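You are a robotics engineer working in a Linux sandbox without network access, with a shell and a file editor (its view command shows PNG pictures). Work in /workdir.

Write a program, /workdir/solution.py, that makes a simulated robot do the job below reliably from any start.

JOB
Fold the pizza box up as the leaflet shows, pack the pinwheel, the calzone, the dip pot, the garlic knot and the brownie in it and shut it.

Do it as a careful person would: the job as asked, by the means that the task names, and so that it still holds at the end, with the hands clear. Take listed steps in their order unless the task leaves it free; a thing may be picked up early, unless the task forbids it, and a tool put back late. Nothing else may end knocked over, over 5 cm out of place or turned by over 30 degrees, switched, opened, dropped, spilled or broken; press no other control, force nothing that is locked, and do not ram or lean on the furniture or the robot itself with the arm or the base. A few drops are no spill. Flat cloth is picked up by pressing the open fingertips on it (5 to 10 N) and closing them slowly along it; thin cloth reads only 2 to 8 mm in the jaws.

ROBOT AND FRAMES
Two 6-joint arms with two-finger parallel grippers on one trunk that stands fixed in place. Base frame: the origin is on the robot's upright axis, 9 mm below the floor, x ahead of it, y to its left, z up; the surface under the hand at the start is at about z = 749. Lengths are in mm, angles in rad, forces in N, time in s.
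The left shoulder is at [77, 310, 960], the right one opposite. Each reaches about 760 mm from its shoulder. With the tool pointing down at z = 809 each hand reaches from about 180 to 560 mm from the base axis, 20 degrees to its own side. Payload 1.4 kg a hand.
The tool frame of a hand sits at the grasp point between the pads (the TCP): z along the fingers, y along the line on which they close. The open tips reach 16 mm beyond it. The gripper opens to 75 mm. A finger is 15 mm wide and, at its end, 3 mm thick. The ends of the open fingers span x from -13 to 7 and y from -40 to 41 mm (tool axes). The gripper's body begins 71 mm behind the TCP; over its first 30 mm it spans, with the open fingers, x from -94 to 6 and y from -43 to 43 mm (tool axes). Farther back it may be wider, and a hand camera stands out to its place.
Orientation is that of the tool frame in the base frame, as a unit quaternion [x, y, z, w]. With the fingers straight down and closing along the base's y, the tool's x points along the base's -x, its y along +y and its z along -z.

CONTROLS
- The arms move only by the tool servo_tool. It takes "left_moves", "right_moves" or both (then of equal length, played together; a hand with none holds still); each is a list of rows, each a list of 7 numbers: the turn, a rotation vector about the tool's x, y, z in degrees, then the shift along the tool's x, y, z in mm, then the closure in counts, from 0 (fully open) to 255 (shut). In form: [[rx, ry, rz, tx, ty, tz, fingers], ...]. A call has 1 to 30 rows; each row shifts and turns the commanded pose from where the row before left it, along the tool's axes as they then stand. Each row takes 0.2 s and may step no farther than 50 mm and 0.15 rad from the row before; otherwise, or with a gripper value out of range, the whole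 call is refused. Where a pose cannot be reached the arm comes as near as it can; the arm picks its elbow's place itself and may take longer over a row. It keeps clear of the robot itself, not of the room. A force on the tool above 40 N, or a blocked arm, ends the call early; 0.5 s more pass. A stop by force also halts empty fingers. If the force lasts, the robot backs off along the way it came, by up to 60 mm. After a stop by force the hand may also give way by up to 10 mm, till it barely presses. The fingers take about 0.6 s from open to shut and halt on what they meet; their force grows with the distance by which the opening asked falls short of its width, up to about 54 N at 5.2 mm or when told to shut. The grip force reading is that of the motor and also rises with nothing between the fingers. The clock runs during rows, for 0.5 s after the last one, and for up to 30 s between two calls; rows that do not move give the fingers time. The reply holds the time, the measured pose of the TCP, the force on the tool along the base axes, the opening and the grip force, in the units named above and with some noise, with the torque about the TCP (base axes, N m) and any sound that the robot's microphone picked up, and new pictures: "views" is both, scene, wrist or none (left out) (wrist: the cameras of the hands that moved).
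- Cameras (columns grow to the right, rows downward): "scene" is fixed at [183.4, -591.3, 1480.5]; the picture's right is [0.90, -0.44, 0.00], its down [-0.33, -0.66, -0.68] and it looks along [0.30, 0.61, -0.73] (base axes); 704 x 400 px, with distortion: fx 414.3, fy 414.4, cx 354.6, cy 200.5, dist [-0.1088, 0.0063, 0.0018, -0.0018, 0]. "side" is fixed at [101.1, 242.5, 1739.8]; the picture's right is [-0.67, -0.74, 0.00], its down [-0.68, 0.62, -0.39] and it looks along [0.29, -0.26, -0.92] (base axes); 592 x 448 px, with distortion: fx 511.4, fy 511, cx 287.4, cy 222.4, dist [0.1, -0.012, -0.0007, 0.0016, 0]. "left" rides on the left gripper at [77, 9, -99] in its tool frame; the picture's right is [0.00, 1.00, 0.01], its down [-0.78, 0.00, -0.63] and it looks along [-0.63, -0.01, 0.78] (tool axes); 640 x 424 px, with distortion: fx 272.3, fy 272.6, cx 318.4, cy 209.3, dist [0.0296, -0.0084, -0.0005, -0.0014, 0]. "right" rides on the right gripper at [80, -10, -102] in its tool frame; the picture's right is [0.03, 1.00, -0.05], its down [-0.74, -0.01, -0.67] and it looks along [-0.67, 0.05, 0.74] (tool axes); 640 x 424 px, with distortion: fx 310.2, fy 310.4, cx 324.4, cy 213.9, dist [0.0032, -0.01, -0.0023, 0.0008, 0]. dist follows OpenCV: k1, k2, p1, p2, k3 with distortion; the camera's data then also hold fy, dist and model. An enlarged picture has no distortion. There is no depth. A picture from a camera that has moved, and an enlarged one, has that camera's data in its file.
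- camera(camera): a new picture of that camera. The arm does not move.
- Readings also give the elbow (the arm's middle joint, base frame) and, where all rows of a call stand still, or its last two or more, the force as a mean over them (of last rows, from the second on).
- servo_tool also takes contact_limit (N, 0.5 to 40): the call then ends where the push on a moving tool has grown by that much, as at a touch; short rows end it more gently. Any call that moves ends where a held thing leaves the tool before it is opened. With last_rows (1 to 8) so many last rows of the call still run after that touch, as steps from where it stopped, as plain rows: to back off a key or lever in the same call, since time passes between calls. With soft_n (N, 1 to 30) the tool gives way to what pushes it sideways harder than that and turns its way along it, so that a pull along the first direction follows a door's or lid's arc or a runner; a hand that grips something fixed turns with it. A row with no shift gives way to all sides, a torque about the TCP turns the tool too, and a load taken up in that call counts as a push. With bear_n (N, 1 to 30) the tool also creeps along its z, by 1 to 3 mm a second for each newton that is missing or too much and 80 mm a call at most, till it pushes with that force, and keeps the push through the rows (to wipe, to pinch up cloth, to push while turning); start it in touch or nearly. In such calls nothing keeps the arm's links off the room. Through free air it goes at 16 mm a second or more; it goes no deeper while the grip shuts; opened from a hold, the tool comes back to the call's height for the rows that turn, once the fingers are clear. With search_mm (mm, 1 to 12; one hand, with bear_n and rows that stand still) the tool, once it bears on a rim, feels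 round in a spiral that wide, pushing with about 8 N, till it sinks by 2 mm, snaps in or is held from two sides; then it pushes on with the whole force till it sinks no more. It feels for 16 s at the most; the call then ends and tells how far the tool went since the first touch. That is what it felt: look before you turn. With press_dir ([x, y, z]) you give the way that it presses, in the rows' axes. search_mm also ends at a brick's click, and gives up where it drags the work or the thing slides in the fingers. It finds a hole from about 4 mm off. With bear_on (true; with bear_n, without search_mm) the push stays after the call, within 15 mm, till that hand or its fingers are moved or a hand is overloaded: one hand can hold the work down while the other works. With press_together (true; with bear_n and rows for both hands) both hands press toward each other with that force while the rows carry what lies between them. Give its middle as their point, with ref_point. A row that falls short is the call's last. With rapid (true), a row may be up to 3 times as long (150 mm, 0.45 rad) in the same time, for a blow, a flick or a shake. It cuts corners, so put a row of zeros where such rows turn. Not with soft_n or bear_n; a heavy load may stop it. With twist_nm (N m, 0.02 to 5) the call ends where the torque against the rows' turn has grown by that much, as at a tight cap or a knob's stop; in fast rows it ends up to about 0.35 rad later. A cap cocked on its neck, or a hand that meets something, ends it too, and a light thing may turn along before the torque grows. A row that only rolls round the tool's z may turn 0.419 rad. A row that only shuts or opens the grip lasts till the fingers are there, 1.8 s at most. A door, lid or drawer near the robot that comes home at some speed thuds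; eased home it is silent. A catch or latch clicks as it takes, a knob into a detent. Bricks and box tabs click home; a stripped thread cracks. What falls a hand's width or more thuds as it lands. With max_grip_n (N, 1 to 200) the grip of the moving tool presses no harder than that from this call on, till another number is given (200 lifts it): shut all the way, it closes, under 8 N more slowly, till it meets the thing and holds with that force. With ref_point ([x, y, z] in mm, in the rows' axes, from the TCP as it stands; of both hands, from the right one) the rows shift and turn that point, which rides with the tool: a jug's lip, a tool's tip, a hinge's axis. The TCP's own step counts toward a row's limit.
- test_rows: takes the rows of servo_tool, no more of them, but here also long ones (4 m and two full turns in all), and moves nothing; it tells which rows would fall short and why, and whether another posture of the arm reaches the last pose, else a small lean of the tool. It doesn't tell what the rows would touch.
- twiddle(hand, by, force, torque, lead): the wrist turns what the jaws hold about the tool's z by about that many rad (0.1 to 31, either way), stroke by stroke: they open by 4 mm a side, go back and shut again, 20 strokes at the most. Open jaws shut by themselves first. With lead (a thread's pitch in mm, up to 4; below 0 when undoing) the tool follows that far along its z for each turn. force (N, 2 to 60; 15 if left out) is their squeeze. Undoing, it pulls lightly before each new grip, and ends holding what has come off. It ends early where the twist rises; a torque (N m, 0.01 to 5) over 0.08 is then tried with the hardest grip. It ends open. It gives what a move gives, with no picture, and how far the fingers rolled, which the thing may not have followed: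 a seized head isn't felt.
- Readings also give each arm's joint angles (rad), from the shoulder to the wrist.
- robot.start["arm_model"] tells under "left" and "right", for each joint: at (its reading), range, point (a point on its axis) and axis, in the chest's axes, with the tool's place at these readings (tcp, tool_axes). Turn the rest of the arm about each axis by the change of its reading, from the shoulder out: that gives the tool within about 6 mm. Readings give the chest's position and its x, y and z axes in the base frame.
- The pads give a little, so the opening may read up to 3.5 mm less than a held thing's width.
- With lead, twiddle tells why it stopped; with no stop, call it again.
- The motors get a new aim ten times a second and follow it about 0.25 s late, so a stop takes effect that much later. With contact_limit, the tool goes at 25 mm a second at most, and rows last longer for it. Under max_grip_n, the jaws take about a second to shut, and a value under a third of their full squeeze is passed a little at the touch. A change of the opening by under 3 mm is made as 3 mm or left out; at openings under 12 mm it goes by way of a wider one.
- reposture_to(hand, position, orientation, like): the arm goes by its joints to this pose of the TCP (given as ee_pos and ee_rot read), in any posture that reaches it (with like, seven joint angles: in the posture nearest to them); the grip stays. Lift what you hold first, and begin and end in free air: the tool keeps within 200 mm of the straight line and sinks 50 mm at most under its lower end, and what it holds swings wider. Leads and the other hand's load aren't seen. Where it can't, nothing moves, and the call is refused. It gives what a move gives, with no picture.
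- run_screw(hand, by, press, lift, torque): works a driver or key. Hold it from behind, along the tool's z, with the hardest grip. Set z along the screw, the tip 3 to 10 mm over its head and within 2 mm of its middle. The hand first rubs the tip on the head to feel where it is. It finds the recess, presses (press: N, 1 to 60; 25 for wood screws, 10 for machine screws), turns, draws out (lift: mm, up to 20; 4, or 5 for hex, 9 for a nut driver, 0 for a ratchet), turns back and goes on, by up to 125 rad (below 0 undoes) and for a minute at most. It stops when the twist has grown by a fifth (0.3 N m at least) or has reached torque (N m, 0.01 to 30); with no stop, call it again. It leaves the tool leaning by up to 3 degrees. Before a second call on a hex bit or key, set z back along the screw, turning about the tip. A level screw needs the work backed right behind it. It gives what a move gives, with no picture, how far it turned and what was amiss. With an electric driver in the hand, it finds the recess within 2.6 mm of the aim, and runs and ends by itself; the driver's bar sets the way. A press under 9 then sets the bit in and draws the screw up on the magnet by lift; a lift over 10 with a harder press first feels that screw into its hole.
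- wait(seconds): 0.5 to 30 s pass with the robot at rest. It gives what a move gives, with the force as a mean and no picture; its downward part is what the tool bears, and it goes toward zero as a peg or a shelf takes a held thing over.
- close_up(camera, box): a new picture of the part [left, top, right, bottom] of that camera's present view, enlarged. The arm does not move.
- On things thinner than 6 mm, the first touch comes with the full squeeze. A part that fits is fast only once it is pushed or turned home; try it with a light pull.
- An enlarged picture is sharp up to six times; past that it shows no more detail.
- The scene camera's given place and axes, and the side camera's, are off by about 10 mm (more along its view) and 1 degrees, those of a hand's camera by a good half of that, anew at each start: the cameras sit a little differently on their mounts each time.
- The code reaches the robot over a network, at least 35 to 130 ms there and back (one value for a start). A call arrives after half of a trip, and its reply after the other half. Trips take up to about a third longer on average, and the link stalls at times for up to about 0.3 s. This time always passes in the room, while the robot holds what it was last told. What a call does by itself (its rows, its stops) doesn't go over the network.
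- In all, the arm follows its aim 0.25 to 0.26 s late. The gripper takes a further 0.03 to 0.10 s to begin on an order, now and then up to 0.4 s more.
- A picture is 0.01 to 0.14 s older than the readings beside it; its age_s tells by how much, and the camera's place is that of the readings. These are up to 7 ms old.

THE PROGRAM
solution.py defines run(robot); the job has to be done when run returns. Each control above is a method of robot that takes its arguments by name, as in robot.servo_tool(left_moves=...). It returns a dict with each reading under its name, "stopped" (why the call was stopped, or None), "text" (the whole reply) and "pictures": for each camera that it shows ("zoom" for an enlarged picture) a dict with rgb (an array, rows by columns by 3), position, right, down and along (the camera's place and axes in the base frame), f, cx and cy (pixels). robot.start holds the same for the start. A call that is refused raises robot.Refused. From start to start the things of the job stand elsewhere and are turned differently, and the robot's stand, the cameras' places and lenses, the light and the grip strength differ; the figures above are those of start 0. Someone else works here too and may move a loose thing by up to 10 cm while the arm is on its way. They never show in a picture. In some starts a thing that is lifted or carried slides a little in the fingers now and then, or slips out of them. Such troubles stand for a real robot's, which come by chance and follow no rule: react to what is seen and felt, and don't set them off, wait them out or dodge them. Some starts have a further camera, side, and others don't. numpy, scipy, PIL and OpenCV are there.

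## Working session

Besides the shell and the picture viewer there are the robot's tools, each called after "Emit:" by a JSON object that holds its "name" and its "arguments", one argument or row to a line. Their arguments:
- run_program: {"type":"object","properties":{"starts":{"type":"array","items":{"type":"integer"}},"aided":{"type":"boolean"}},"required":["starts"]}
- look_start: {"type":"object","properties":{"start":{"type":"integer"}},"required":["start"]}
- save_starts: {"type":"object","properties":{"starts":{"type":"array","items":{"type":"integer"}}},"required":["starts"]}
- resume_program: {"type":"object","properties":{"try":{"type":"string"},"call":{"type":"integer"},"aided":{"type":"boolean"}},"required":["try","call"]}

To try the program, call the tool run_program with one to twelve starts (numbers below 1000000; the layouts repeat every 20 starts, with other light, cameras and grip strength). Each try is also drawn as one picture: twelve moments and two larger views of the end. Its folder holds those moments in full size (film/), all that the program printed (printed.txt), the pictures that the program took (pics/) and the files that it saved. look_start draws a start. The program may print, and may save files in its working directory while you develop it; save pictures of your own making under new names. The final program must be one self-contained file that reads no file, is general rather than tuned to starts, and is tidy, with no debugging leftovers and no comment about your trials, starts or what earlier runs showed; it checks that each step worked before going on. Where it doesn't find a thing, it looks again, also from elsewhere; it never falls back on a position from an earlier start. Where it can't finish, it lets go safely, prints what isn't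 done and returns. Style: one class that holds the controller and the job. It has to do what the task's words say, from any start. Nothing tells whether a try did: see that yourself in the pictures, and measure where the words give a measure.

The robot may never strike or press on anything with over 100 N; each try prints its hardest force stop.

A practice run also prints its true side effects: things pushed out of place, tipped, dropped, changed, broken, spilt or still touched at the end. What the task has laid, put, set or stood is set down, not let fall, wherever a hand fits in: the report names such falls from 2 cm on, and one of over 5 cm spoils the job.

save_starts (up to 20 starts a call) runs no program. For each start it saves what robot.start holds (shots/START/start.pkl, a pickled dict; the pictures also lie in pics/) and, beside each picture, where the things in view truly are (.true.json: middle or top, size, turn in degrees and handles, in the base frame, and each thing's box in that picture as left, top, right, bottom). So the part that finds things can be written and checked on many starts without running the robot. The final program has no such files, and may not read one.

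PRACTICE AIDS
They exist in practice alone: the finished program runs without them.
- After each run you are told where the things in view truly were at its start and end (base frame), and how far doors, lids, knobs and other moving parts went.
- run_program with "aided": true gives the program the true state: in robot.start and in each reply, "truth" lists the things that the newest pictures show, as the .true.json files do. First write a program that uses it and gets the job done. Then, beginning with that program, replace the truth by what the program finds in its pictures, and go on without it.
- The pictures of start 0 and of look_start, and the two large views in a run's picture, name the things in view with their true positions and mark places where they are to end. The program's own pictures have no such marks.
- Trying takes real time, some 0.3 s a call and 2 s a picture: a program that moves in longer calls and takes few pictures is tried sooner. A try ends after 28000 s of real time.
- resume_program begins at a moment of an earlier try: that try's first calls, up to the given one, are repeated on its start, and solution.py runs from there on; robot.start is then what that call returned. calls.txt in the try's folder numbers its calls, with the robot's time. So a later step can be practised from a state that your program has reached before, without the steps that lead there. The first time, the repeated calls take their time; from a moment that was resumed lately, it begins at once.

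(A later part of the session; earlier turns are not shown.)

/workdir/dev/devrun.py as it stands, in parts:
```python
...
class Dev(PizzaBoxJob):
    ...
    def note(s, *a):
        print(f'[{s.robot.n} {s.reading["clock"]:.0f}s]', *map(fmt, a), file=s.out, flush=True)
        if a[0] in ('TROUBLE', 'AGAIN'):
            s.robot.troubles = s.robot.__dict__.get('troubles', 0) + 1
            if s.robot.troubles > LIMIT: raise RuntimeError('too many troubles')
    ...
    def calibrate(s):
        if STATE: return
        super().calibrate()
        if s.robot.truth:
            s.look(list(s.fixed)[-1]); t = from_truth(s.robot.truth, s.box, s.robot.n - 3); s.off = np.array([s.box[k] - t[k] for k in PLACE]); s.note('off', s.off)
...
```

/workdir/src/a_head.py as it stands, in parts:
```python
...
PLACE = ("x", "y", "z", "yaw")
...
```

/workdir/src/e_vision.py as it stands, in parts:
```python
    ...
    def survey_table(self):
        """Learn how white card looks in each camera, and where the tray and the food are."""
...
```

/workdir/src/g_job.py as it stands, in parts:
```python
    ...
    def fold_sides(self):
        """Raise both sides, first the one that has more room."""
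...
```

```bash
cd /workdir && cat build.py; ls src dev; cat src/x7*.py dev/x7*.py 2>/dev/null; cat src/f_tray.py; cat dev/lib.py
```

```text
"""build.py EXP [RUN MARK]: dev build.  build.py final: the final program."""
import sys,glob,pickle,base64,zlib,re
src=''.join(open(f).read() for f in sorted(glob.glob('/workdir/src/*.py')))
if sys.argv[1]=='final':
    src=''.join(l for l in src.splitlines(True) if not re.match(r'\s*self\.(note|keep|mark|tr|shot)\(',l))
else:
    st=''
    if len(sys.argv)>2:
        d=sorted(glob.glob(f'/workdir/runs/{sys.argv[2]}*'))[0]; k=[e['state'] for e in pickle.load(open(d+'/log.pkl','rb')) if e['n']==int(sys.argv[3])][0] if sys.argv[3].isdigit() else pickle.load(open(d+'/kept.pkl','rb'))['mark '+sys.argv[3]]
        print('resume',d.split('/')[-1],'call',k['n']); st=base64.b64encode(zlib.compress(pickle.dumps(k))).decode()
    src+=f'\nSTATE={st!r}\n'+open('/workdir/dev/devrun.py').read()+open('/workdir/dev/prim.py').read()+open(f'/workdir/dev/{sys.argv[1]}.py').read()
compile(src,'solution.py','exec'); open('/workdir/solution.py','w').write(src)
dev:
acc.py
at.py
b1.py
c1.py
c10.py
c11.py
c2.py
c3.py
c4.py
c5.py
c6.py
c7.py
c8.py
c9.py
cal004.pkl
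calreg.py
calreg2.py
ctl.py
desync.py
desync2.py
desync3.py
devrun.py
e1.py
e2.py
e3.py
ears.py
ed.py
fit0.py
fitself.py
flapm.py
fo.py
foodv.py
gl.py
hand.py
inbox.py
kin.py
lagv.py
layouts.py
lib.py
lint.py
m1.py
mem.py
mkset.py
mkwhite.py
mod0.py
old_press.py
ov.py
p1.py
p2.py
p3.py
p4.py
p5.py
pin.py
pk.py
plan20.py
prim.py
pv.py
s1.py
s2.py
s3.py
s4.py
sb.py
sb2.py
selfcol.py
si.py
smoke.py
t1.py
t2.py
t3.py
t4.py
t5.py
tl.py
tl2.py
trayv.py
trk.py
trkv.py
tuck.py
tuck2.py
tuck3.py
util.py
wrap.py
x1.py
x10.py
x11.py
x2.py
x3.py
x4.py
x5.py
x6.py
x7.py
x8.py
x9.py

src:
a_head.py
b_routines.py
c_motion.py
d_calib.py
e_vision.py
f_track.py
f_tray.py
f_work.py
g_job.py
def experiment(j): j.run()

    # ------------------------------------------------------------------ finding the food

    def with_colours(self, view):
        """The view with, for each piece, an image of how like it the colour is and one in which it stands out."""
        shares = cv2.GaussianBlur(np.float32(view["rgb"] / self.white[view["name"]]), (0, 0), 0.6)
        colour = np.log(shares + np.float32(0.08)) @ np.float32([[1, 1, 0], [0, -1, 1], [0, 0, -1]])
        cues = {name: (np.exp(-np.sum(((colour - np.float32(usual)) / np.float32(spread)) ** 2, -1) / 2),
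                       colour @ np.float32(way))
                for name, (usual, spread, way) in COLOURS.items()}
        lines = cv2.morphologyEx(colour, cv2.MORPH_BLACKHAT, np.ones((9, 9)))
        ink = np.clip(np.minimum(12 * lines[..., 0], 40 * lines[..., 1]) - 0.6, 0, 1) * (colour[..., 1] < 0.03)
        paper = cv2.morphologyEx(cues["dip pot"][0], cv2.MORPH_CLOSE, np.ones((9, 9)))
        cues["dip pot"] = (paper * np.minimum(5 * cv2.GaussianBlur(ink * paper, (0, 0), 5), 1), cues["dip pot"][1])
        return {**view, "cues": cues}

    def food_spots(self, views):
        """For each piece the few places on the table where a patch of its colour and size shows."""
        cell = 4.0
        grid = np.moveaxis(np.mgrid[170:760:cell, -600:600:cell, 0:1], 0, -1)[:, :, 0] + (self.box["z"] + 3.5) * UP
        sights = [self.in_sight(view, grid + 17 * UP) for view in views]
        spots = {}
        for name in FOOD:
            plan = sum(pick(view["cues"][name][0], pixels) * seen for view, (pixels, seen) in zip(views, sights))
            plan = plan / (sum(seen for _, seen in sights) + 0.7)
            patch = cv2.GaussianBlur(plan, (0, 0), 10 / cell)
            patch -= cv2.morphologyEx(patch, cv2.MORPH_OPEN, cv2.getStructuringElement(cv2.MORPH_ELLIPSE, (17, 17)))
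            patch *= patch == cv2.dilate(patch, np.ones((11, 11)))
            spots[name] = grid.reshape(-1, 3)[np.argsort(-patch.ravel())[:12]]
        return spots

    def fit_piece(self, views, name, piece):
        """The place, turn and size near those of piece that match the views best; how well (0 to 1); how much shows."""
        period = {"calzone": 360, "brownie": 90}.get(name, 0)
        crown = np.r_[ring(5, 19)[::2], ring(13, 17)]
        others = np.reshape([food_balls(other, known) for other, known in self.food.items()
                             if other != name and np.linalg.norm(known[:2] - piece[:2]) > 27], (-1, 4))

        def weights(view, points):
            hidden = behind_balls(view["position"], points.reshape(-1, 3), others).reshape(points.shape[:-1])
            steepness = np.clip(unit(view["position"] - piece[:3])[2] * 2.5 - 0.8, 0, 1)
            return (self.in_sight(view, points)[1] & ~hidden).all(0) * steepness / points.shape[1]

        sights = [(view, weights(view, food_borders(name, piece, view["position"])), tops)
                  for view in views if (tops := weights(view, piece[:3] + crown[None])).any()]
        amount = sum(tops.sum() for _, _, tops in sights)

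        def match(piece, shifts):
            colour, contrast = np.zeros((2, len(shifts)))
            for view, pairs, tops in sights:
                like, stark = view["cues"][name]
                colour += pick(like, project(view, piece[:3] + crown + shifts[:, None])[0]) @ tops
                borders = food_borders(name, piece, view["position"])
                within, without = pick(stark, project(view, borders[:, None] + shifts[:, None])[0])
                contrast += np.tanh(3 * (within - without)) @ pairs
            contrast /= sum(pairs.sum() for _, pairs, _ in sights) + 0.1
            scores = np.maximum(contrast, 0) * np.sqrt(colour / (amount + 0.01)) - 2 * (piece[4] - 1) ** 2
            return scores.max(), piece + [*shifts[scores.argmax()], 0, 0]

        for shifts, turns, sizes in ((lattice(12, 3), np.arange(0, max(period, 1), 15), [0]),
                                     (lattice(3, 1), np.arange(-9, 10, 3) if period else [0], [0]),
                                     (lattice(1.5, 0.75), [0], [-0.06, -0.03, 0, 0.03, 0.06])):
            score, piece = max((match(piece + [0, 0, 0, *change], shifts) for change in product(turns, sizes)),
                               key=lambda fit: fit[0])
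        return piece, score, amount

    def search_food(self, views):
        """Find the pieces of food; one whose last place does not show is taken to be still there."""
        views = [self.with_colours(view) for view in views]
        options = {}
        for name, spots in self.food_spots(views).items():
            last = self.food.get(name)
            options[name] = [(0.2, None)]
            if last is not None:
                piece, score, amount = self.fit_piece(views, name, last)
                trust = (score * amount + 0.12) / (amount + 0.3) + 0.05
                options[name].append((trust, piece if score * amount > 0.25 else last))
                spots = spots[np.linalg.norm(spots - last[:3], axis=1) > 10]
            for spot in spots:
                piece, score, amount = self.fit_piece(views, name, np.r_[spot, 0, 1])
                options[name].append((score * amount / (amount + 0.3), piece))

        def merit(choice):
            places = np.array([piece[:2] for _, piece in choice if piece is not None]).reshape(-1, 2)
            return sum(score for score, _ in choice) - np.sum(cdist(places, places) < 27) + len(places)

        best = max(product(*(sorted(some, key=lambda option: -option[0])[:4] for some in options.values())), key=merit)
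        self.food = {name: piece for name, (_, piece) in zip(options, best) if piece is not None}
        self.keep("options", options)
import glob,pickle,json,os,sys
exec(''.join(open(f).read() for f in sorted(glob.glob('/workdir/src/*.py'))))
np.set_printoptions(precision=2,suppress=True,linewidth=200)
PizzaBoxJob.note=lambda s,*a:print(*a)
PizzaBoxJob.keep=PizzaBoxJob.mark=PizzaBoxJob.tr=lambda s,*a,**k:None
class Fake:
    def __init__(s,st): s.start=st
def from_start(n): return PizzaBoxJob(Fake(pickle.load(open(f'/workdir/shots/{n}/start.pkl','rb'))))
def true_start(n):
    return {t['name']:t for f in glob.glob(f'/workdir/shots/{n}/pics/*.true.json') for t in json.load(open(f))['things']}
def rundir(run): return sorted(glob.glob(f'/workdir/runs/{run}*'))[0]
def kept(run): return pickle.load(open(rundir(run)+'/kept.pkl','rb'))
def from_state(st):
    import copy
    j=PizzaBoxJob.__new__(PizzaBoxJob); j.__dict__.update(copy.deepcopy(st)); return j
def load(run):
    d=rundir(run); log=pickle.load(open(d+'/log.pkl','rb'))
    fs=[f for f in sorted(glob.glob(d+'/pics/*.png'),key=lambda f:int(os.path.basename(f).split('_')[0])) if '/000_' not in f][::-1]
    for e in log[::-1]:
        for k,p in (e.get('pictures') or {}).items():
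            f=next(f for f in fs if f.endswith(k+'.png')); fs.remove(f)
            p['rgb']=cv2.imread(f)[:,:,::-1].copy(); p['file']=f
    return log
D=np.radians
def views_of(run,first=0,last=10**9):
    out=[]
    for e in load(run):
        if e.get('pictures') and first<=e['n']<=last:
            j=from_state(e['state']); k,p=next(iter(e['pictures'].items()))
            name=k if k!='zoom' else min(j.fixed,key=lambda c:np.linalg.norm(j.fixed[c]['position']-p['position']))
            class R:
                def camera(s,camera): return {'pictures':{camera:p}}
            j.robot=R(); out.append({**j.look(name),'n':e['n'],'truth':e.get('truth'),'job':j,'zoom':k=='zoom'})
    return out
CALS='057_start1 056_start2 057_start3 054_start5 056_start8 057_start10 057_start12 056_start15 057_start16'.split()
def from_cal(run):
    j=from_state(kept(run)['mark cal']); j.blocks['trunk']=TRUNK
    if 'food' not in j.blocks: m,a,h=j.blocks['tray']; j.blocks.update(tray=(m,a,h-[0,0,16]),food=(m,a,h-[10,10,0]))
    return j
```

```bash
cd /workdir && cat src/f_track.py; cat dev/devrun.py dev/x8.py dev/x10.py
```

```text
    # ------------------------------------------------------------------ tracking the box

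    @staticmethod
    def unhidden(view):
        """An image that is 1 where no arm is in the way."""
        mask = np.zeros(view["rgb"].shape[:2], np.float32)
        mask[3:-3, 3:-3] = 1
        for ball in view["arms"]:
            ray = ball[:3] - view["position"]
            if ray @ view["axes"][:, 2] > ball[3] + 20:
                rim = ball[:3] + ball[3] * unit(np.cross(ray, ring(1, 0) @ view["axes"].T))
                pixels, inside = project(view, rim)
                if inside.any():
                    cv2.fillConvexPoly(mask, np.int32(pixels), 0)
        return cv2.erode(mask, np.ones((5, 5)))

    def with_edges(self, view, place):
        """The view with maps of its edges, spread by 5 mm and by 1.3 mm at the distance of place."""
        scale = view["f"] / np.linalg.norm(place - view["position"])
        flutes = cv2.getStructuringElement(cv2.MORPH_ELLIPSE, (2 * int(2.3 * scale + 0.5) + 1,) * 2)
        light = cv2.morphologyEx(view["rgb"].min(2) + np.float32(30), cv2.MORPH_OPEN, flutes)
        light = cv2.GaussianBlur(light, (0, 0), max(0.9 * scale, 0.9))
        slope = np.dstack([cv2.Sobel(light, -1, 1 - k, k) for k in (0, 1)])
        slope -= cv2.GaussianBlur(slope, (0, 0), 4 * max(scale, 1))
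        mask = view["free"]
        strength = np.linalg.norm(slope, axis=2) / cv2.dilate(light, np.ones((7, 7))) * max(scale, 1)
        strength = np.clip(2 * strength - 0.4, 0, 1) * mask
        strength *= cv2.Canny(*cv2.split(np.int16(10 * slope)), 50, 50, L2gradient=True) > 0
        edges, on = np.zeros((*mask.shape, 4), np.float32), strength > 0
        edges[on] = harmonics(-slope[on]) * strength[on, None]
        return {**view, "edges": [np.dstack([cv2.GaussianBlur(edges, (0, 0), s) * np.float32(2.5 * s), mask])
                                  for s in (5 * scale, max(1.3 * scale, 1))]}

    @staticmethod
    def box_match(views, fine, box, panels=PANELS, shifts=NONE[None]):
        """For shapes of the box, each with shifts: how much of the panels' outline (mm) shows, and how much should."""
        turns, origins = mid_planes(box)
        angles = np.stack([np.broadcast_to(box[name], len(turns)) for name in PANELS], 1)
        every = 2 if fine or len(panels) < 2 else 4
        use = np.nonzero(np.isin(OUTLINES[2], [list(PANELS).index(name) for name in panels]))[0][::every]
        use = use[(OUTLINES[3][use] < 0) | (angles.max(0)[np.maximum(OUTLINES[2], OUTLINES[3])[use]] > 50)]
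        flat, normals, owners, beyond = (column[use] for column in OUTLINES)
        faces, outward = turns[..., 2][:, owners], apply(turns[:, owners], normals)
        points = apply(turns[:, owners], flat * [1, 1, 0]) + origins[:, owners] + outward * (beyond >= 0)[:, None]
        tangents = np.cross(faces, outward)
        bent = (angles[:, np.maximum(owners, beyond)] > 50) & (points[..., 2] > box["z"] + 9)
        shown, due = 0.0, 0.0
        for view in views:
            rays, hidden = unit(view["position"] - points), covered(view["position"], points, turns, origins)
            length = 3 * every * ~hidden * np.sqrt(1.001 - np.sum(tangents * rays, -1) ** 2)
            cut = (beyond < 0) & (np.sum(outward * rays, -1) > 0.2)
            for side in (1, -1):
                brinks, facing_eye = points + 1.5 * side * faces, side * np.sum(faces * rays, -1) > 0
                on_top = side * faces[..., 2] > 0.5
                weights = length * np.where(beyond < 0, facing_eye | cut & (brinks[..., 2] > box["z"] + 9),
                                            0.6 * bent * facing_eye * (side < 0))
                along = project(view, brinks + side * tangents)[0] - project(view, brinks)[0]
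                pattern = np.float32(harmonics(along[..., ::-1] * [-1, 1]))
                pattern[..., :2] *= (cut | on_top)[..., None]
                found = pick(view["edges"][fine], project(view, brinks[:, None] + shifts[:, None])[0])
                likeness = np.minimum(np.einsum("hspk,hpk->hsp", found[..., :4], pattern) / 2, 1)
                shown += np.sum(likeness * weights[:, None], -1)
                due += np.sum(found[..., 4] * (weights * (0.4 + 0.6 * (cut | on_top)))[:, None], -1)
        return shown, due

    def fit_place(self, views, fine, box, reach, step):
        """The box shifted by up to reach, and turned, to where it matches best."""
        shifts, yaws = lattice(reach, step), box["yaw"] + np.arange(-reach, reach + 0.01, step) / 3.5
        scores = np.concatenate([self.box_match(views, fine, {**box, "yaw": some}, PANELS, shifts)[0]
                                 for some in np.array_split(yaws, 1 + len(yaws) * len(shifts) // 2000)])
        turn, best = np.unravel_index(scores.argmax(), scores.shape)
        return {**box, "x": box["x"] + shifts[best, 0], "y": box["y"] + shifts[best, 1], "yaw": yaws[turn]}

    def fit_folds(self, views, fine, box, choices):
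        """The box with those of the choices of angles, for a panel and perhaps its child, that match best."""
        possible = np.all([angles > (-50 if "ear" in name else -2 if PANELS[name][0] == "base" else -14)
                           for name, angles in choices.items()], 0)
        choices = {name: np.r_[box[name], angles[possible]] for name, angles in choices.items()}
        shown, due = self.box_match(views, fine, {**box, **choices}, family(next(iter(choices))))
        change = sum(np.abs(angles - box[name]) for name, angles in choices.items())
        best = np.argmax((shown - 0.2 * due)[:, 0] - np.minimum(change / 2, 15))
        return {**box, **{name: angles[best] for name, angles in choices.items()}}

    def aligned(self, view, box):
        """A hand's view with its camera shifted a little, so that the box matches best."""
        shifts = lattice(3.5 * (view["name"] in SIDE), 0.7) @ view["axes"].T
        shown = self.box_match([view], True, box, PANELS, shifts)[0][0]
        return {**view, "position": view["position"] - shifts[np.argmax(shown - 5 * np.sum(shifts ** 2, 1))]}

    def fit_box(self, views, box, reach):
        """The place and shape near those of box that match the views best, and how much outline shows and should."""
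        box = self.fit_place(views, False, box, reach, 6)
        box = self.fit_place(views, True, box, 6, 1.5)
        free = [name for name in family("base")[1:] if not (name in LOCKED and locked(box))]
        for size in (2.0, 1.0, 0.5):
            steps, sharp = size * np.arange(-6, 7), [self.aligned(view, box) for view in views]
            for name in free if box["lid"] < 70 else ("back wall", "lid"):
                child = {"back wall": "lid", "front wall": "wall top"}.get(name)
                if size > 1:
                    sweep = np.arange(-50, 75 if name == "front wall" else 103, 2.0)
                    box = self.fit_folds(sharp, not child and name != "lid", box, {name: sweep})
                if child:
                    swing, kink = np.array(list(product(steps / 3, steps[::2]))).T
                    box = self.fit_folds(sharp, True, box,
                                         {name: box[name] + swing + kink, child: box[child] - 1.4 * kink})
                else:
                    box = self.fit_folds(sharp, True, box, {name: box[name] + steps})
            steady = [view for view in views if view["name"] in self.fixed]
            box = self.fit_place(sharp + steady, True, box, 1.5 * size, size / 2)
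        return box, *(length.item() for length in self.box_match(sharp, True, box))

    def track_box(self, views, reach):
        """Set the box to the best fit that its guessed shapes lead to; tell what of it does not show as it should."""
        views = [self.with_edges(view, self.at(0, 50, 20)) for view in views]
        sure = LOCKED if self.heard.count("click") > 1 else {}
        shapes = {tuple({**self.box, **guess, **sure}.items()) for guess in [{}, *self.guesses]}
        fits = [self.fit_box(views, dict(shape), reach) for shape in sorted(shapes)]
        box, shown, due = max(fits, key=lambda fit: fit[1] - 0.3 * fit[2])
        rivals = [fit[0] for fit in fits if fit[1] - 0.3 * fit[2] > shown - 0.3 * due - 50]
        box.update(LOCKED if locked(box) else {})
        self.note("  fits", [(int(fit[1] - 0.3 * fit[2]), int(100 * fit[1] / (fit[2] + 1))) for fit in fits])
        if shown < 0.3 * due + 200:
            return ["base"]
        changed = [name for name in PANELS
                   if abs(box[name] - self.box[name]) > 12 or any(name in guess for guess in self.guesses)]
        self.box, matches = box, {name: self.box_match(views, True, box, family(name)) for name in changed}
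        return [name for name, (shown, due) in matches.items()
                if (shown < 0.2 * due + 40 or any(abs(rival[name] - box[name]) > 20 for rival in rivals))
                and not (name in LOCKED and locked(box) or box["lid"] > 70 and name != "lid")]


LIMIT = 24
import pickle, time, base64, zlib, traceback, copy
np.set_printoptions(precision=1, suppress=True, linewidth=220)
TRUE = {'left side':'near side','right side':'far side','left front ear':'near front ear','right front ear':'far front ear','left back ear':'near back ear','right back ear':'far back ear','front wall':'front wall','wall top':'wall top','inner wall':'inner wall','back wall':'back wall','lid':'lid','left lid wing':'near wing','right lid wing':'far wing','lid flap':'flap'}
def strip(o):
    if isinstance(o, dict): return {k: (np.zeros(v.shape[:2]+(0,), np.uint8) if k == 'rgb' else strip(v)) for k, v in o.items()}
    if isinstance(o, (list, tuple)): return type(o)(strip(v) for v in o)
    return copy.deepcopy(o)
def fmt(v):
    if isinstance(v, (float, np.floating)): return '%.2f' % v if abs(v) < 10 else '%.1f' % v
    if isinstance(v, dict): return '{' + ', '.join(f'{k}: {fmt(x)}' for k, x in v.items()) + '}'
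    if isinstance(v, (list, tuple)): return '[' + ', '.join(fmt(x) for x in v) + ']'
    return str(v)
class Tap:
    def __init__(s, robot):
        s.r = robot; s.start = robot.start; s.Refused = robot.Refused; s.n = 0; s.log = []; s.truth = {}; s.job = None; s.said = {}
    def __getattr__(s, name):
        f = getattr(s.r, name)
        def g(**k):
            r = f(**k); s.n += 1
            if name == 'test_rows': return r
            for t in r.get('truth') or []: s.truth[t['name']] = {**t, 'n': s.n}
            s.log.append({**strip(r), 'n': s.n, 'call': name, 'state': s.job.state() if r.get('pictures') else None, 'cmd': dict(s.job.command)})
            extra = [l for l in r['text'].split('\n') if name == 'servo_tool' and not l.startswith(('clock', 'left_', 'right_', 'chest', 'left joints', 'right joints', 'stops so far'))]
            if r.get('stopped') or extra: s.job.note('!!', str(r.get('stopped') or extra)[:110])
            return r
        return g
class Dev(PizzaBoxJob):
    def __init__(s, robot):
        t = Tap(robot); t.job = s; s.kept = {}; s.out = open('notes.txt', 'w')
        super().__init__(t)
        if STATE:
            st = pickle.loads(zlib.decompress(base64.b64decode(STATE))); t.n = st.pop('n'); s.__dict__.update(st)
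    def state(s): return {**strip({k: v for k, v in s.__dict__.items() if k not in ('robot', 'kept', 'out')}), 'n': s.robot.n}
    def note(s, *a):
        print(f'[{s.robot.n} {s.reading["clock"]:.0f}s]', *map(fmt, a), file=s.out, flush=True)
        if a[0] in ('TROUBLE', 'AGAIN'):
            s.robot.troubles = s.robot.__dict__.get('troubles', 0) + 1
            if s.robot.troubles > LIMIT: raise RuntimeError('too many troubles')
    def keep(s, k, v): s.kept[k] = strip(v)
    def mark(s, k): s.kept['mark ' + k] = s.state(); s.note('MARK', k)
    def tr(s, tag='', pic=False):
        if pic: s.shot()
        if isinstance(tag, dict) and not tag['stops']:
            h = tag['hand']; tag = '%s w%.1f g%.0f' % (h[0].upper(), s.width(h), s.reading[h + '_gripper_force'])
        if isinstance(tag, dict):
            h = tag['hand']; p, r = s.pose(h); e = s.local(p) - tag['stops'][-1][0]
            tag = '%s %s e%s r%s w%.1f g%.0f' % (h[0].upper(), np.int32(np.round(s.local(p))), np.int32(np.round(e)), np.int32(np.round(np.degrees(turn_of(s.along(np.eye(3)).T @ r @ tag['stops'][-1][1].T)))), s.width(h), s.reading[h + '_gripper_force'])
            tag = re.sub(r'\[ +', '[', re.sub(' +', ' ', tag))
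        T = s.robot.truth; n = s.robot.n; o = []
        if 'pizza box' in T:
            b = T['pizza box']; short = lambda k: ''.join(w[0] for w in k.split()) if k not in ('front wall', 'lid', 'flap') else k.split()[0]
            now = {short(v): T['pizza box ' + k]['now'] for k, v in TRUE.items() if 'pizza box ' + k in T and T['pizza box ' + k]['n'] == n}
            if b['n'] == n: now.update(X=b['centre'][0], Y=b['centre'][1], YAW=b['yaw'], TILT=b.get('tilt', 0))
                if abs(v - s.robot.said.get(k, 0)) > 1.01: s.robot.said[k] = v; o.append('%s=%.0f' % (k, v))
        s.note(tag, '|', *o)
    def track_box(s, views, reach):
        r = super().track_box(views, reach); T = s.robot.truth; short = lambda k: ''.join(w[0] for w in k.split()) if k not in ('front wall', 'lid', 'flap') else k.split()[0]
        if 'pizza box' in T and hasattr(s, 'off'):
            t = from_truth(T, s.box, s.robot.n - 3)
            s.tr('seen ' + str(np.round([s.box[k] - t[k] for k in PLACE] - s.off, 1)[[0, 1, 3]]) + ' '.join(' WRONG %s=%.0f(%.0f)' % (short(v), s.box[v], t[v]) for k, v in TRUE.items() if T.get('pizza box ' + k, {'n': 0})['n'] >= s.robot.n - 3 and abs(s.box[v] - t[v]) > 6))
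        else:
            now = {**{short(k): s.box[k] for k in list(PANELS)[1:]}, 'X': s.box['x'], 'Y': s.box['y'], 'YAW': s.box['yaw']}; o = []
                if abs(v - s.robot.said.get(k, 0)) > 4: s.robot.said[k] = v; o.append('%s=%.0f' % (k, v))
            s.note('seen', *o)
        return r
    def true_food(s, k):
        t = s.robot.truth[k]; c = np.array(t['centre']) + s.off[:3]
        return np.array([c[0], c[1], t['foot_top_z'][0] + s.off[2], t['yaw'], t['size'][1] / np.ptp(FOOD[k][:, 1])])
    def search_food(s, views):
        old = s.food; super().search_food(views)
        if all(k in s.robot.truth for k in FOOD) and hasattr(s, 'off'): old = {k: s.true_food(k) for k in FOOD}
        s.note('  food', len(views), *['%s%s' % (k[:3], np.int32(np.round(s.food[k][:2] - old[k][:2] if k in old else s.food[k][:2])).tolist() if k in s.food else ' MISSING') for k in FOOD if k not in s.food or k not in old or np.linalg.norm(s.food[k][:2] - old[k][:2]) > 4])
    def calibrate(s):
        if STATE: return
        super().calibrate()
        if s.robot.truth:
            s.look(list(s.fixed)[-1]); t = from_truth(s.robot.truth, s.box, s.robot.n - 3); s.off = np.array([s.box[k] - t[k] for k in PLACE]); s.note('off', s.off)
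    def survey_table(s):
        if not STATE: super().survey_table(); s.mark('cal')
    def shot(s, p=(0, 0, 20), w=420, cams=('scene', 'side')):
        for c in cams:
            v = s.fixed[c]; P = s.at(*p); (u, vv), _ = project(v, P); r = v['f'] * w / 2 / np.linalg.norm(P - v['position']); H, W = v['rgb'].shape[:2]
            s.robot.close_up(camera=c, box=[int(max(0, u - r)), int(max(0, vv - r * .7)), int(min(W, u + r)), int(min(H, vv + r * .7))])
def run(robot):
    j = Dev(robot)
    t0 = time.time()
    try: experiment(j)
    except Exception: j.note('\n'.join([l for l in traceback.format_exc().split('\n') if '^^' not in l and not l.startswith('  File')][-3:]))
    j.note('real', time.time() - t0, 'cpu', time.process_time())
    pickle.dump(j.robot.log, open('log.pkl', 'wb')); pickle.dump(j.kept, open('kept.pkl', 'wb'))
def experiment(j):
    j.fixed.pop('side',None); j.run()
def experiment(j):
    j.shut(); j.note('END', j.box['back wall'], j.box['lid'])
```

```bash
cd /workdir && cat > dev/x12.py <<'E'
def experiment(j):
    j.calibrate(); j.survey_table(); j.note('blocks', j.blocks, 'edge', j.table_edge, 'box', {k: j.box[k] for k in PLACE})
    j.fold_sides()
E
python3 build.py x12; cat src/e_vision.py
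```

```text
    # ------------------------------------------------------------------ looking at the table

    def viewpoint(self, hand, points, distance, other):
        """A free pose on the hand's own side from which its camera sees points past the fingers."""
        count, uniform, middle = 3000, self.random.uniform, points.mean(0)
        axes = facing(uniform(0, 360, count), uniform(-35, 35, count)) @ rx(uniform(-30, 30, count))
        lens, aim = self.camera_pose(hand, NONE, axes, self.errors[hand])
        rays = apply(aim, unit(uniform([-0.4, -0.4, 1], [0.4, -0.1, 1], (count, 3))))
        tips = middle - lens - rays * distance * uniform(0.85, 1.15, (count, 1))
        seen = (points - (tips + lens)[:, None]) @ aim
        u, v = np.abs(seen[..., 0] / seen[..., 2]), seen[..., 1] / seen[..., 2]
        shown = np.mean((u < 0.95) & (v > -0.62) & (v < np.where(u < 0.18, 0.3, np.where(u > 0.6, 0.05, -0.13))), 1)
        q = inverse(hand, tips, axes)
        scores = shown - 0.6 * rays[:, 2] - 0.05 * np.abs(q - self.joints(hand)).max(1)
        wrists = tips - axes @ (TCP + TIP)
        aside = np.minimum(tips[:, 1] * SIDE[hand], wrists[:, 1] * SIDE[hand]) - middle[1] * SIDE[hand]
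        scores -= 9 * (slack(q) < 0.2) + np.clip(100 - aside, 0, 400) / 100
        order = np.argsort(-scores)[:80]
        gaps = self.clearance(hand, tips[order], axes[order], OPEN, other)
        hiding = behind_balls(self.fixed["scene"]["position"], points, arm_balls(hand, tips[order], axes[order], OPEN))
        hidden = np.array([covered(eye, points, *mid_planes(self.box)).mean() for eye in (tips + lens)[order]])
        best = order[np.argmax(scores[order] - 0.5 * hiding.mean(1) - hidden + 0.1 * np.minimum(gaps, 28))]
        return tips[best], axes[best]

    def look_around(self, points, distance):
        """Pictures of points from the cameras of both hands and from the fixed ones."""
        self.opening = {hand: OPEN for hand in SIDE}
        for _ in range(6):
            with suppress(Trouble):
                right = self.viewpoint("right", points, distance, self.parking("left"))
                self.swing({"right": right, "left": self.viewpoint("left", points, distance, right)}, rest=2)
                break
        for hand in SIDE:
            self.settle(hand)
        return [self.look(hand) for hand in SIDE] + [self.look(name, points) for name in self.fixed]

    def in_sight(self, view, points):
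        """The pixels of points, and which of them are in the picture and behind neither an arm nor the box."""
        pixels, inside = project(view, points)
        hidden = covered(view["position"], points.reshape(-1, 3), *mid_planes(self.box)).reshape(inside.shape)
        return pixels, inside & ~hidden & (pick(view["free"], pixels) > 0)

    def bare_table(self, view, grid):
        """For points on the table: from 0 where a view shows card or metal to 1 for wood, and a weight."""
        tint = warmth(cv2.GaussianBlur(view["rgb"].astype(np.float32), (0, 0), 1.0))

        def typical(offset):
            pixels, seen = self.in_sight(view, folded(self.box, EDGE_POINTS + offset * EDGE_NORMALS))
            return np.median(sample(tint, pixels[seen])) if seen.sum() > 30 else 0.0

        card = typical(-12)
        contrast = max(typical(12) - card, 0.001)
        pixels, seen = self.in_sight(view, grid)
        return np.clip((sample(tint, pixels) - card) / (0.8 * contrast), 0, 1), seen * contrast ** 2

    def map_table(self, views):
        """Find the tray, the leaflet that stands behind it, and the table's edge."""
        cell = 3.0
        grid = np.moveaxis(np.mgrid[300:900:cell, -600:600:cell, 0:1], 0, -1)[:, :, 0] + self.box["z"] * UP
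        plans, weights = np.swapaxes([self.bare_table(view, grid + 3 * UP) for view in views], 0, 1)
        wood = (np.sum(plans * weights, 0) + 0.002) / (np.sum(weights, 0) + 0.003)
        frames, spots = panel_frames(self.box), np.dstack([grid, np.full(wood.shape, 3.0)])
        wood[np.min([panel_gaps(spots, frames, name) for name in PANELS], 0) < 0] = 1
        wood = cv2.GaussianBlur(np.float32(wood), (0, 0), 1.0)

        def step(points, normal):
            inner, outer = (sample(wood.T, (points + side * normal - grid[0, 0]) / cell) for side in (-5, 5))
            return np.mean(outer - inner, -1)

        best, rim = (-np.inf,), np.moveaxis(np.mgrid[-180:181:cell, -270:271:cell, 0:1], 0, -1)[:, :, 0]
        for yaw in np.arange(-36, 36.1, 1.0):
            out = np.max(np.abs(rim @ rz(yaw))[..., :2] - [46, 210], -1)
            pattern = (out > 0) * (out < 15) * 1.0 - (out < 0) * (out > -18)
            _, score, _, (j, i) = cv2.minMaxLoc(cv2.filter2D(wood - 1, -1, np.float32(pattern)))
            best = max(best, (score, yaw, i, j))
        axes, middle, half = rz(best[1]), grid[best[2:]].copy(), np.array([46.0, 210.0, 30.0])
        for k, reach in ((1, 60), (0, 15)):
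            line = np.linspace(-0.8, 0.8, 25)[:, None] * half[1 - k] * axes[:, 1 - k]
            sizes = half[k] + np.arange(-reach, reach + 1)
            lows, highs = (step(middle + line + sizes[:, None, None] * way, way) for way in (-axes[:, k], axes[:, k]))
            pairs = np.add.outer(lows, highs) - (np.abs(np.add.outer(sizes, sizes) - 2 * half[k]) > 22)
            low, high = sizes[list(np.unravel_index(pairs.argmax(), pairs.shape))]
            middle, half[k] = middle + (high - low) / 2 * axes[:, k], (high + low) / 2
        self.blocks.update({"tray": (middle, axes, half - [0, 0, 16]), "food": (middle, axes, half - [10, 10, 0])})
        self.table_edge = (axes[:, 0], np.min(folded(self.box) @ axes[:, 0]))
        line = np.linspace(-220, 220, 45)[:, None] * ALONG
        foot, turn = max(((middle + (half[0] + gap) * axes[:, 0], rz(best[1] + yaw))
                          for gap in range(8, 120, 3) for yaw in range(-20, 21)),
                         key=lambda edge: step(edge[0] + line @ edge[1].T, -edge[1][:, 0]))
        self.blocks["leaflet"] = (foot + turn @ ry(14) @ [100, 0, 0], turn @ ry(14), np.array([100.0, 330.0, 380.0]))
        self.keep("wood", wood)
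        self.note("tray", middle, best[1], half, "leaflet", (foot - middle) @ axes[:, 0] - half[0])

    def survey_table(self):
        """Learn how white card looks in each camera, and where the tray and the food are."""
        strip = np.array([self.at(x, y, 5) for x in (110, 230, 330) for y in range(-200, 401, 100)])
        views = [self.look(name) for name in self.fixed] + self.look_around(strip, 380)
        for view in views:
            pixels, seen = self.in_sight(view, folded(self.box, EDGE_POINTS - 12 * EDGE_NORMALS))
            if seen.sum() > 50:
                self.white[view["name"]] = np.median(pick(view["rgb"], pixels[seen]), 0)
        self.map_table(views[:-len(self.fixed)])
        self.search_food(views[len(self.fixed):])

    def confirm_box(self):
        """Check from where the hands are that the box still stands where it was seen."""
        views = [self.with_edges(self.look(name), self.at(0, 50, 0)) for name in (*SIDE, "scene")]
        shown, due = self.box_match(views, True, self.fit_place(views, True, self.box, 7.5, 1.5))
        other = self.fit_place(views, False, self.box, 42 if shown > 0.3 * due else 105, 7)
        other = self.fit_place(views, True, other, 6, 1.5)
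        self.note("  confirm", int(shown.item()), int(due.item()), int(self.box_match(views, True, other)[0].item()))
        if self.box_match(views, True, other)[0] > 1.2 * shown + 150:
            self.box = other
            raise Trouble("the box has been moved")

    def observe(self, *guesses):
        """Measure where the box stands and how far each panel is folded; look again if part of it does not show."""
        self.guesses, views, unclear = guesses or self.guesses, [], []
        for _ in range(3):
            points = np.concatenate([folded({**self.box, **guess})[::24] for guess in [{}, *self.guesses]])
            views += self.look_around(points, 450 if "base" in unclear else 370)
            unclear = self.track_box(views, 120 if "base" in unclear else 42)
            if not unclear:
                break
            self.note("  unclear", unclear)
        if "base" in unclear:
            raise Trouble("the box is not in view")
        self.guesses = ()
        return views
```

Emit:
{"name": "run_program", "arguments": {
  "starts": [63],
  "aided": true
}}

```text
start 63: the program ran to its end; ended at 643 s after 471 calls; force stops 0; side effects: none; picture: runs/077_start63/film.png
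truly, at the start (base frame, mm): pizza box middle [312.0, -59.0, 732.0], turned 7.0 degrees; pinwheel middle [555.0, -39.0, 744.0], turned 19.0 degrees; pizza box inside top [312.0, -58.0, 734.0], turned 7.0 degrees; calzone middle [555.0, 29.0, 746.0], turned 27.0 degrees; dip pot middle [585.0, 98.0, 745.0], turned -81.0 degrees; garlic knot middle [532.0, -184.0, 747.0], turned 153.0 degrees; brownie middle [556.0, -121.0, 745.0], turned 123.0 degrees; pizza box back wall middle [296.0, 67.0, 732.0], turned to -0.0 degrees (shut 90.0, open 0.0); pizza box right back ear middle [417.0, 82.0, 732.0], turned to 0.0 degrees (shut 90.0, open 0.0); pizza box lid middle [280.0, 188.0, 732.0], turned to 0.0 degrees (shut 90.0, open 0.0); pizza box right lid wing middle [391.0, 206.0, 732.0], turned to 0.0 degrees (shut 90.0, open 0.0); pizza box left back ear middle [175.0, 50.0, 732.0], turned to 0.0 degrees (shut 90.0, open 0.0); pizza box front wall middle [329.0, -186.0, 732.0], turned to -0.0 degrees (shut 90.0, open 0.0); pizza box right side middle [434.0, -44.0, 732.0], turned to 0.0 degrees (shut 90.0, open 0.0); pizza box wall top middle [333.0, -214.0, 732.0], turned to -0.0 degrees (shut 90.0, open 0.0); pizza box left lid wing middle [168.0, 177.0, 732.0], turned to 0.0 degrees (shut 90.0, open 0.0)
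truly, at the end (base frame, mm): pizza box middle [371.0, -224.0, 732.0], turned 10.0 degrees; pinwheel middle [555.0, -39.0, 744.0], turned 19.0 degrees; pizza box inside top [371.0, -222.0, 734.0], turned 10.0 degrees; calzone middle [555.0, 29.0, 746.0], turned 27.0 degrees; dip pot middle [585.0, 98.0, 745.0], turned -81.0 degrees; garlic knot middle [532.0, -184.0, 747.0], turned 153.0 degrees; brownie middle [556.0, -121.0, 745.0], turned 123.0 degrees; pizza box lid middle [328.0, 22.0, 732.0], turned to -0.0 degrees (shut 90.0, open 0.0); pizza box left lid wing middle [217.0, 6.0, 732.0], turned to 0.1 degrees (shut 90.0, open 0.0); pizza box left back ear middle [239.0, -125.0, 759.0], turned to -40.6 degrees (shut 90.0, open 0.0); pizza box left side middle [278.0, -240.0, 758.0], turned to 94.0 degrees (shut 90.0, open 0.0); pizza box left front ear middle [280.0, -362.0, 759.0], turned to -40.5 degrees (shut 90.0, open 0.0); pizza box back wall middle [349.0, -98.0, 732.0], turned to 0.0 degrees (shut 90.0, open 0.0); pizza box lid flap middle [307.0, 137.0, 732.0], turned to 0.0 degrees (shut 90.0, open 0.0); pizza box right lid wing middle [438.0, 45.0, 732.0], turned to 0.0 degrees (shut 90.0, open 0.0); pizza box right back ear middle [453.0, -82.0, 757.0], turned to -16.2 degrees (shut 90.0, open 0.0)
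truly, parts that move: pizza box back wall turns from 90 (shut) to 0 (open) degrees: -0 at the start, -0.7 to 0.1 on the way, 0 at the end; pizza box right back ear turns from 90 (shut) to 0 (open) degrees: 0 at the start, -33 to 0 on the way, -16.2 at the end; pizza box lid turns from 90 (shut) to 0 (open) degrees: 0 at the start, -0.1 to 0.1 on the way, -0 at the end; pizza box right lid wing turns from 90 (shut) to 0 (open) degrees: 0 at the start, 0 to 0 on the way, 0 at the end; pizza box left back ear turns from 90 (shut) to 0 (open) degrees: 0 at the start, -74 to 0.1 on the way, -40.6 at the end; pizza box front wall turns from 90 (shut) to 0 (open) degrees: -0 at the start, -0 to 0.1 on the way, 0 at the end; pizza box right side turns from 90 (shut) to 0 (open) degrees: 0 at the start, 0 to 147.9 on the way, 88 at the end; pizza box wall top turns from 90 (shut) to 0 (open) degrees: -0 at the start, -0 to -0 on the way, 0 at the end
```

```bash
cd /workdir; grep -v "insist\| L \| R " runs/077_start63/notes.txt | cut -c1-420 | head -90; for r in runs/*start3 runs/*start43 ; do echo $r; grep -a "tray" $r/notes.txt 2>/dev/null| cut -c1-200; done
```

```text
[4 5s] scene [347, None, None, None, None] [297.2, -57.6, 736.7, 9.09]
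[6 5s] side [609, None, None, None, None] [313.9, -68.3, 733.8, 7.10]
[47 75s] left 12 {0: [258.9 165.8], 1: [423.3 151.8]} [0.3 1.6 1.  1.  0.9 0.8] [-0.  -0.2 -0.2  0.1 -0.  -0.1]
[86 140s] right 11 {0: [253.2 189.8], 1: [464.3 166.7]} [0.3 1.5 1.2 1.5 1.  0.7] [-0.1 -0.1 -0.2  0.1 -0.   0. ]
[88 140s] scene [351, None, None, None, None] [297.3, -57.5, 736.7, 9.09]
[88 140s] adjusted 1.86 [321.4, -60.3, 728.2, 7.77]
[89 140s] off [ 9.  -0.7 -2.3  0.3]
[99 152s] tray [567.4 -43.  728.2] -6.00 [ 48.5 209.   30. ] leaflet 26.0
[99 152s]   food 4 gar[7, -3]
[99 152s] MARK cal
[99 152s] blocks {plate: [[  0.   0. 821.], [[1. 0. 0.]
 [0. 1. 0.]
 [0. 0. 1.]], [162. 440.  37.]], trunk: [[ -55.    0. 1250.], [[1. 0. 0.]
 [0. 1. 0.]
 [0. 0. 1.]], [ 55.  55. 430.]], tray: [[567.4 -43.  728.2], [[ 1.   0.1  0. ]
 [-0.1  1.   0. ]
 [ 0.   0.   1. ]], [ 48.5 209.   14. ]], food: [[567.4 -43.  728.2], [[ 1.   0.1  0. ]
 [-0.1  1.   0. ]
 [ 0.   0.   1. ]], [ 38.5 199.   30. ]], leaflet: [[738.4 -55.9 704. ], [[ 1.   0.1  0.2]
 [-0.1  1.  -0. ]
 [-0.2  0.   1. ]], [100. 330. 380.]]} edge [[ 1.  -0.1  0. ], 119.0] box {x: 321.4, y: -60.3, z: 728.2, yaw: 7.77}
[99 152s] first far side 0.00 0
[99 152s] margins [21.8, 14.8]
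[106 165s]   confirm 1900 2873 1900
[142 216s]   fits [[2710, 82], [2710, 82]]
[142 216s] seen [-0.2 -0.3  0.1] |
[142 216s] first far side 24.5 147
[142 216s] margins [25, 20.4]
[147 226s]   confirm 1764 2873 1764
[207 279s]   fits [[2489, 70], [2489, 70]]
[207 279s] seen [-0.  -0.3 -0.1] |
[207 279s] MARK far side
[207 279s] first near side 1.50 0
[207 279s] margins [-42.6, -27.4]
[207 279s] move [323.4 -59.  728.2   9.3] by [  49.1 -167.6    0.     4.2] 19.8 [-35.5  13. ]
[216 301s]   confirm 1330 2431 1330
[240 325s]   fits [[2937, 77]]
[240 325s] seen [1.1 0.6 0. ] |
[240 325s] margins [-40.0, 17.1]
[247 336s]   confirm 1385 2583 1385
[283 387s]   fits [[2879, 75], [2880, 75]]
[283 387s] seen [1.1 0.3 0. ] |
[283 387s] AGAIN near side 2.00 10.0
[283 387s] margins [-40.2, 18.4]
[288 396s]   confirm 1323 2603 1323
[324 448s]   fits [[2966, 75], [2967, 75]]
[324 448s] seen [ 0.8  0.9 -0.1] |
[324 448s] AGAIN near side 1.00 20.0
[324 448s] margins [-40.5, 19.6]
[329 457s]   confirm 1173 2651 1173
[365 509s]   fits [[3040, 77], [3040, 77]]
[365 509s] seen [1.2 0.6 0.1] |
[365 509s] AGAIN near side 0.50 30.0
[365 509s] margins [-40.5, 21.1]
[370 519s]   confirm 1339 2635 1339
[406 571s]   fits [[3051, 73], [3051, 73]]
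[406 571s] seen [ 1.   0.6 -0.1] |
[406 571s] first near side 22.0 147
[406 571s] margins [-2.47, 16.3]
[411 580s]   confirm 1299 2489 1299
[471 642s]   fits [[2962, 71], [2962, 71]]
[471 642s] seen [0.5 0.6 0. ] |
[471 642s] MARK near side
[471 642s] real 771.6 cpu 57.6
runs/056_start3
[97 138s] tray [558.7 -43.1 732.7] -7.00 [ 47.5 206.   30. ] leaflet 29.0
runs/057_start3
[97 139s] tray [561.4 -42.5 733.5] -6.00 [ 47.5 205.5  30. ] leaflet 29.0
runs/058_start3
runs/059_start3
[99 137s] tray [560.  -41.9 733.4] -6.00 [ 48. 206.  30.] leaflet 29.0
runs/060_start3
[99 137s] tray [561.5 -42.1 733.3] -6.00 [ 47.5 206.   30. ] leaflet 29.0
runs/062_start3
[99 139s] tray [561.  -42.  733.6] -6.00 [ 48. 206.  30.] leaflet 29.0
runs/068_start3
[99 139s] tray [560.6 -41.  735.1] -6.00 [ 47.5 206.   30. ] leaflet 29.0
runs/073_start43
[95 137s] tray [561.2 -40.5 731.2] -6.00 [ 47.  204.5  30. ] leaflet 29.0
```

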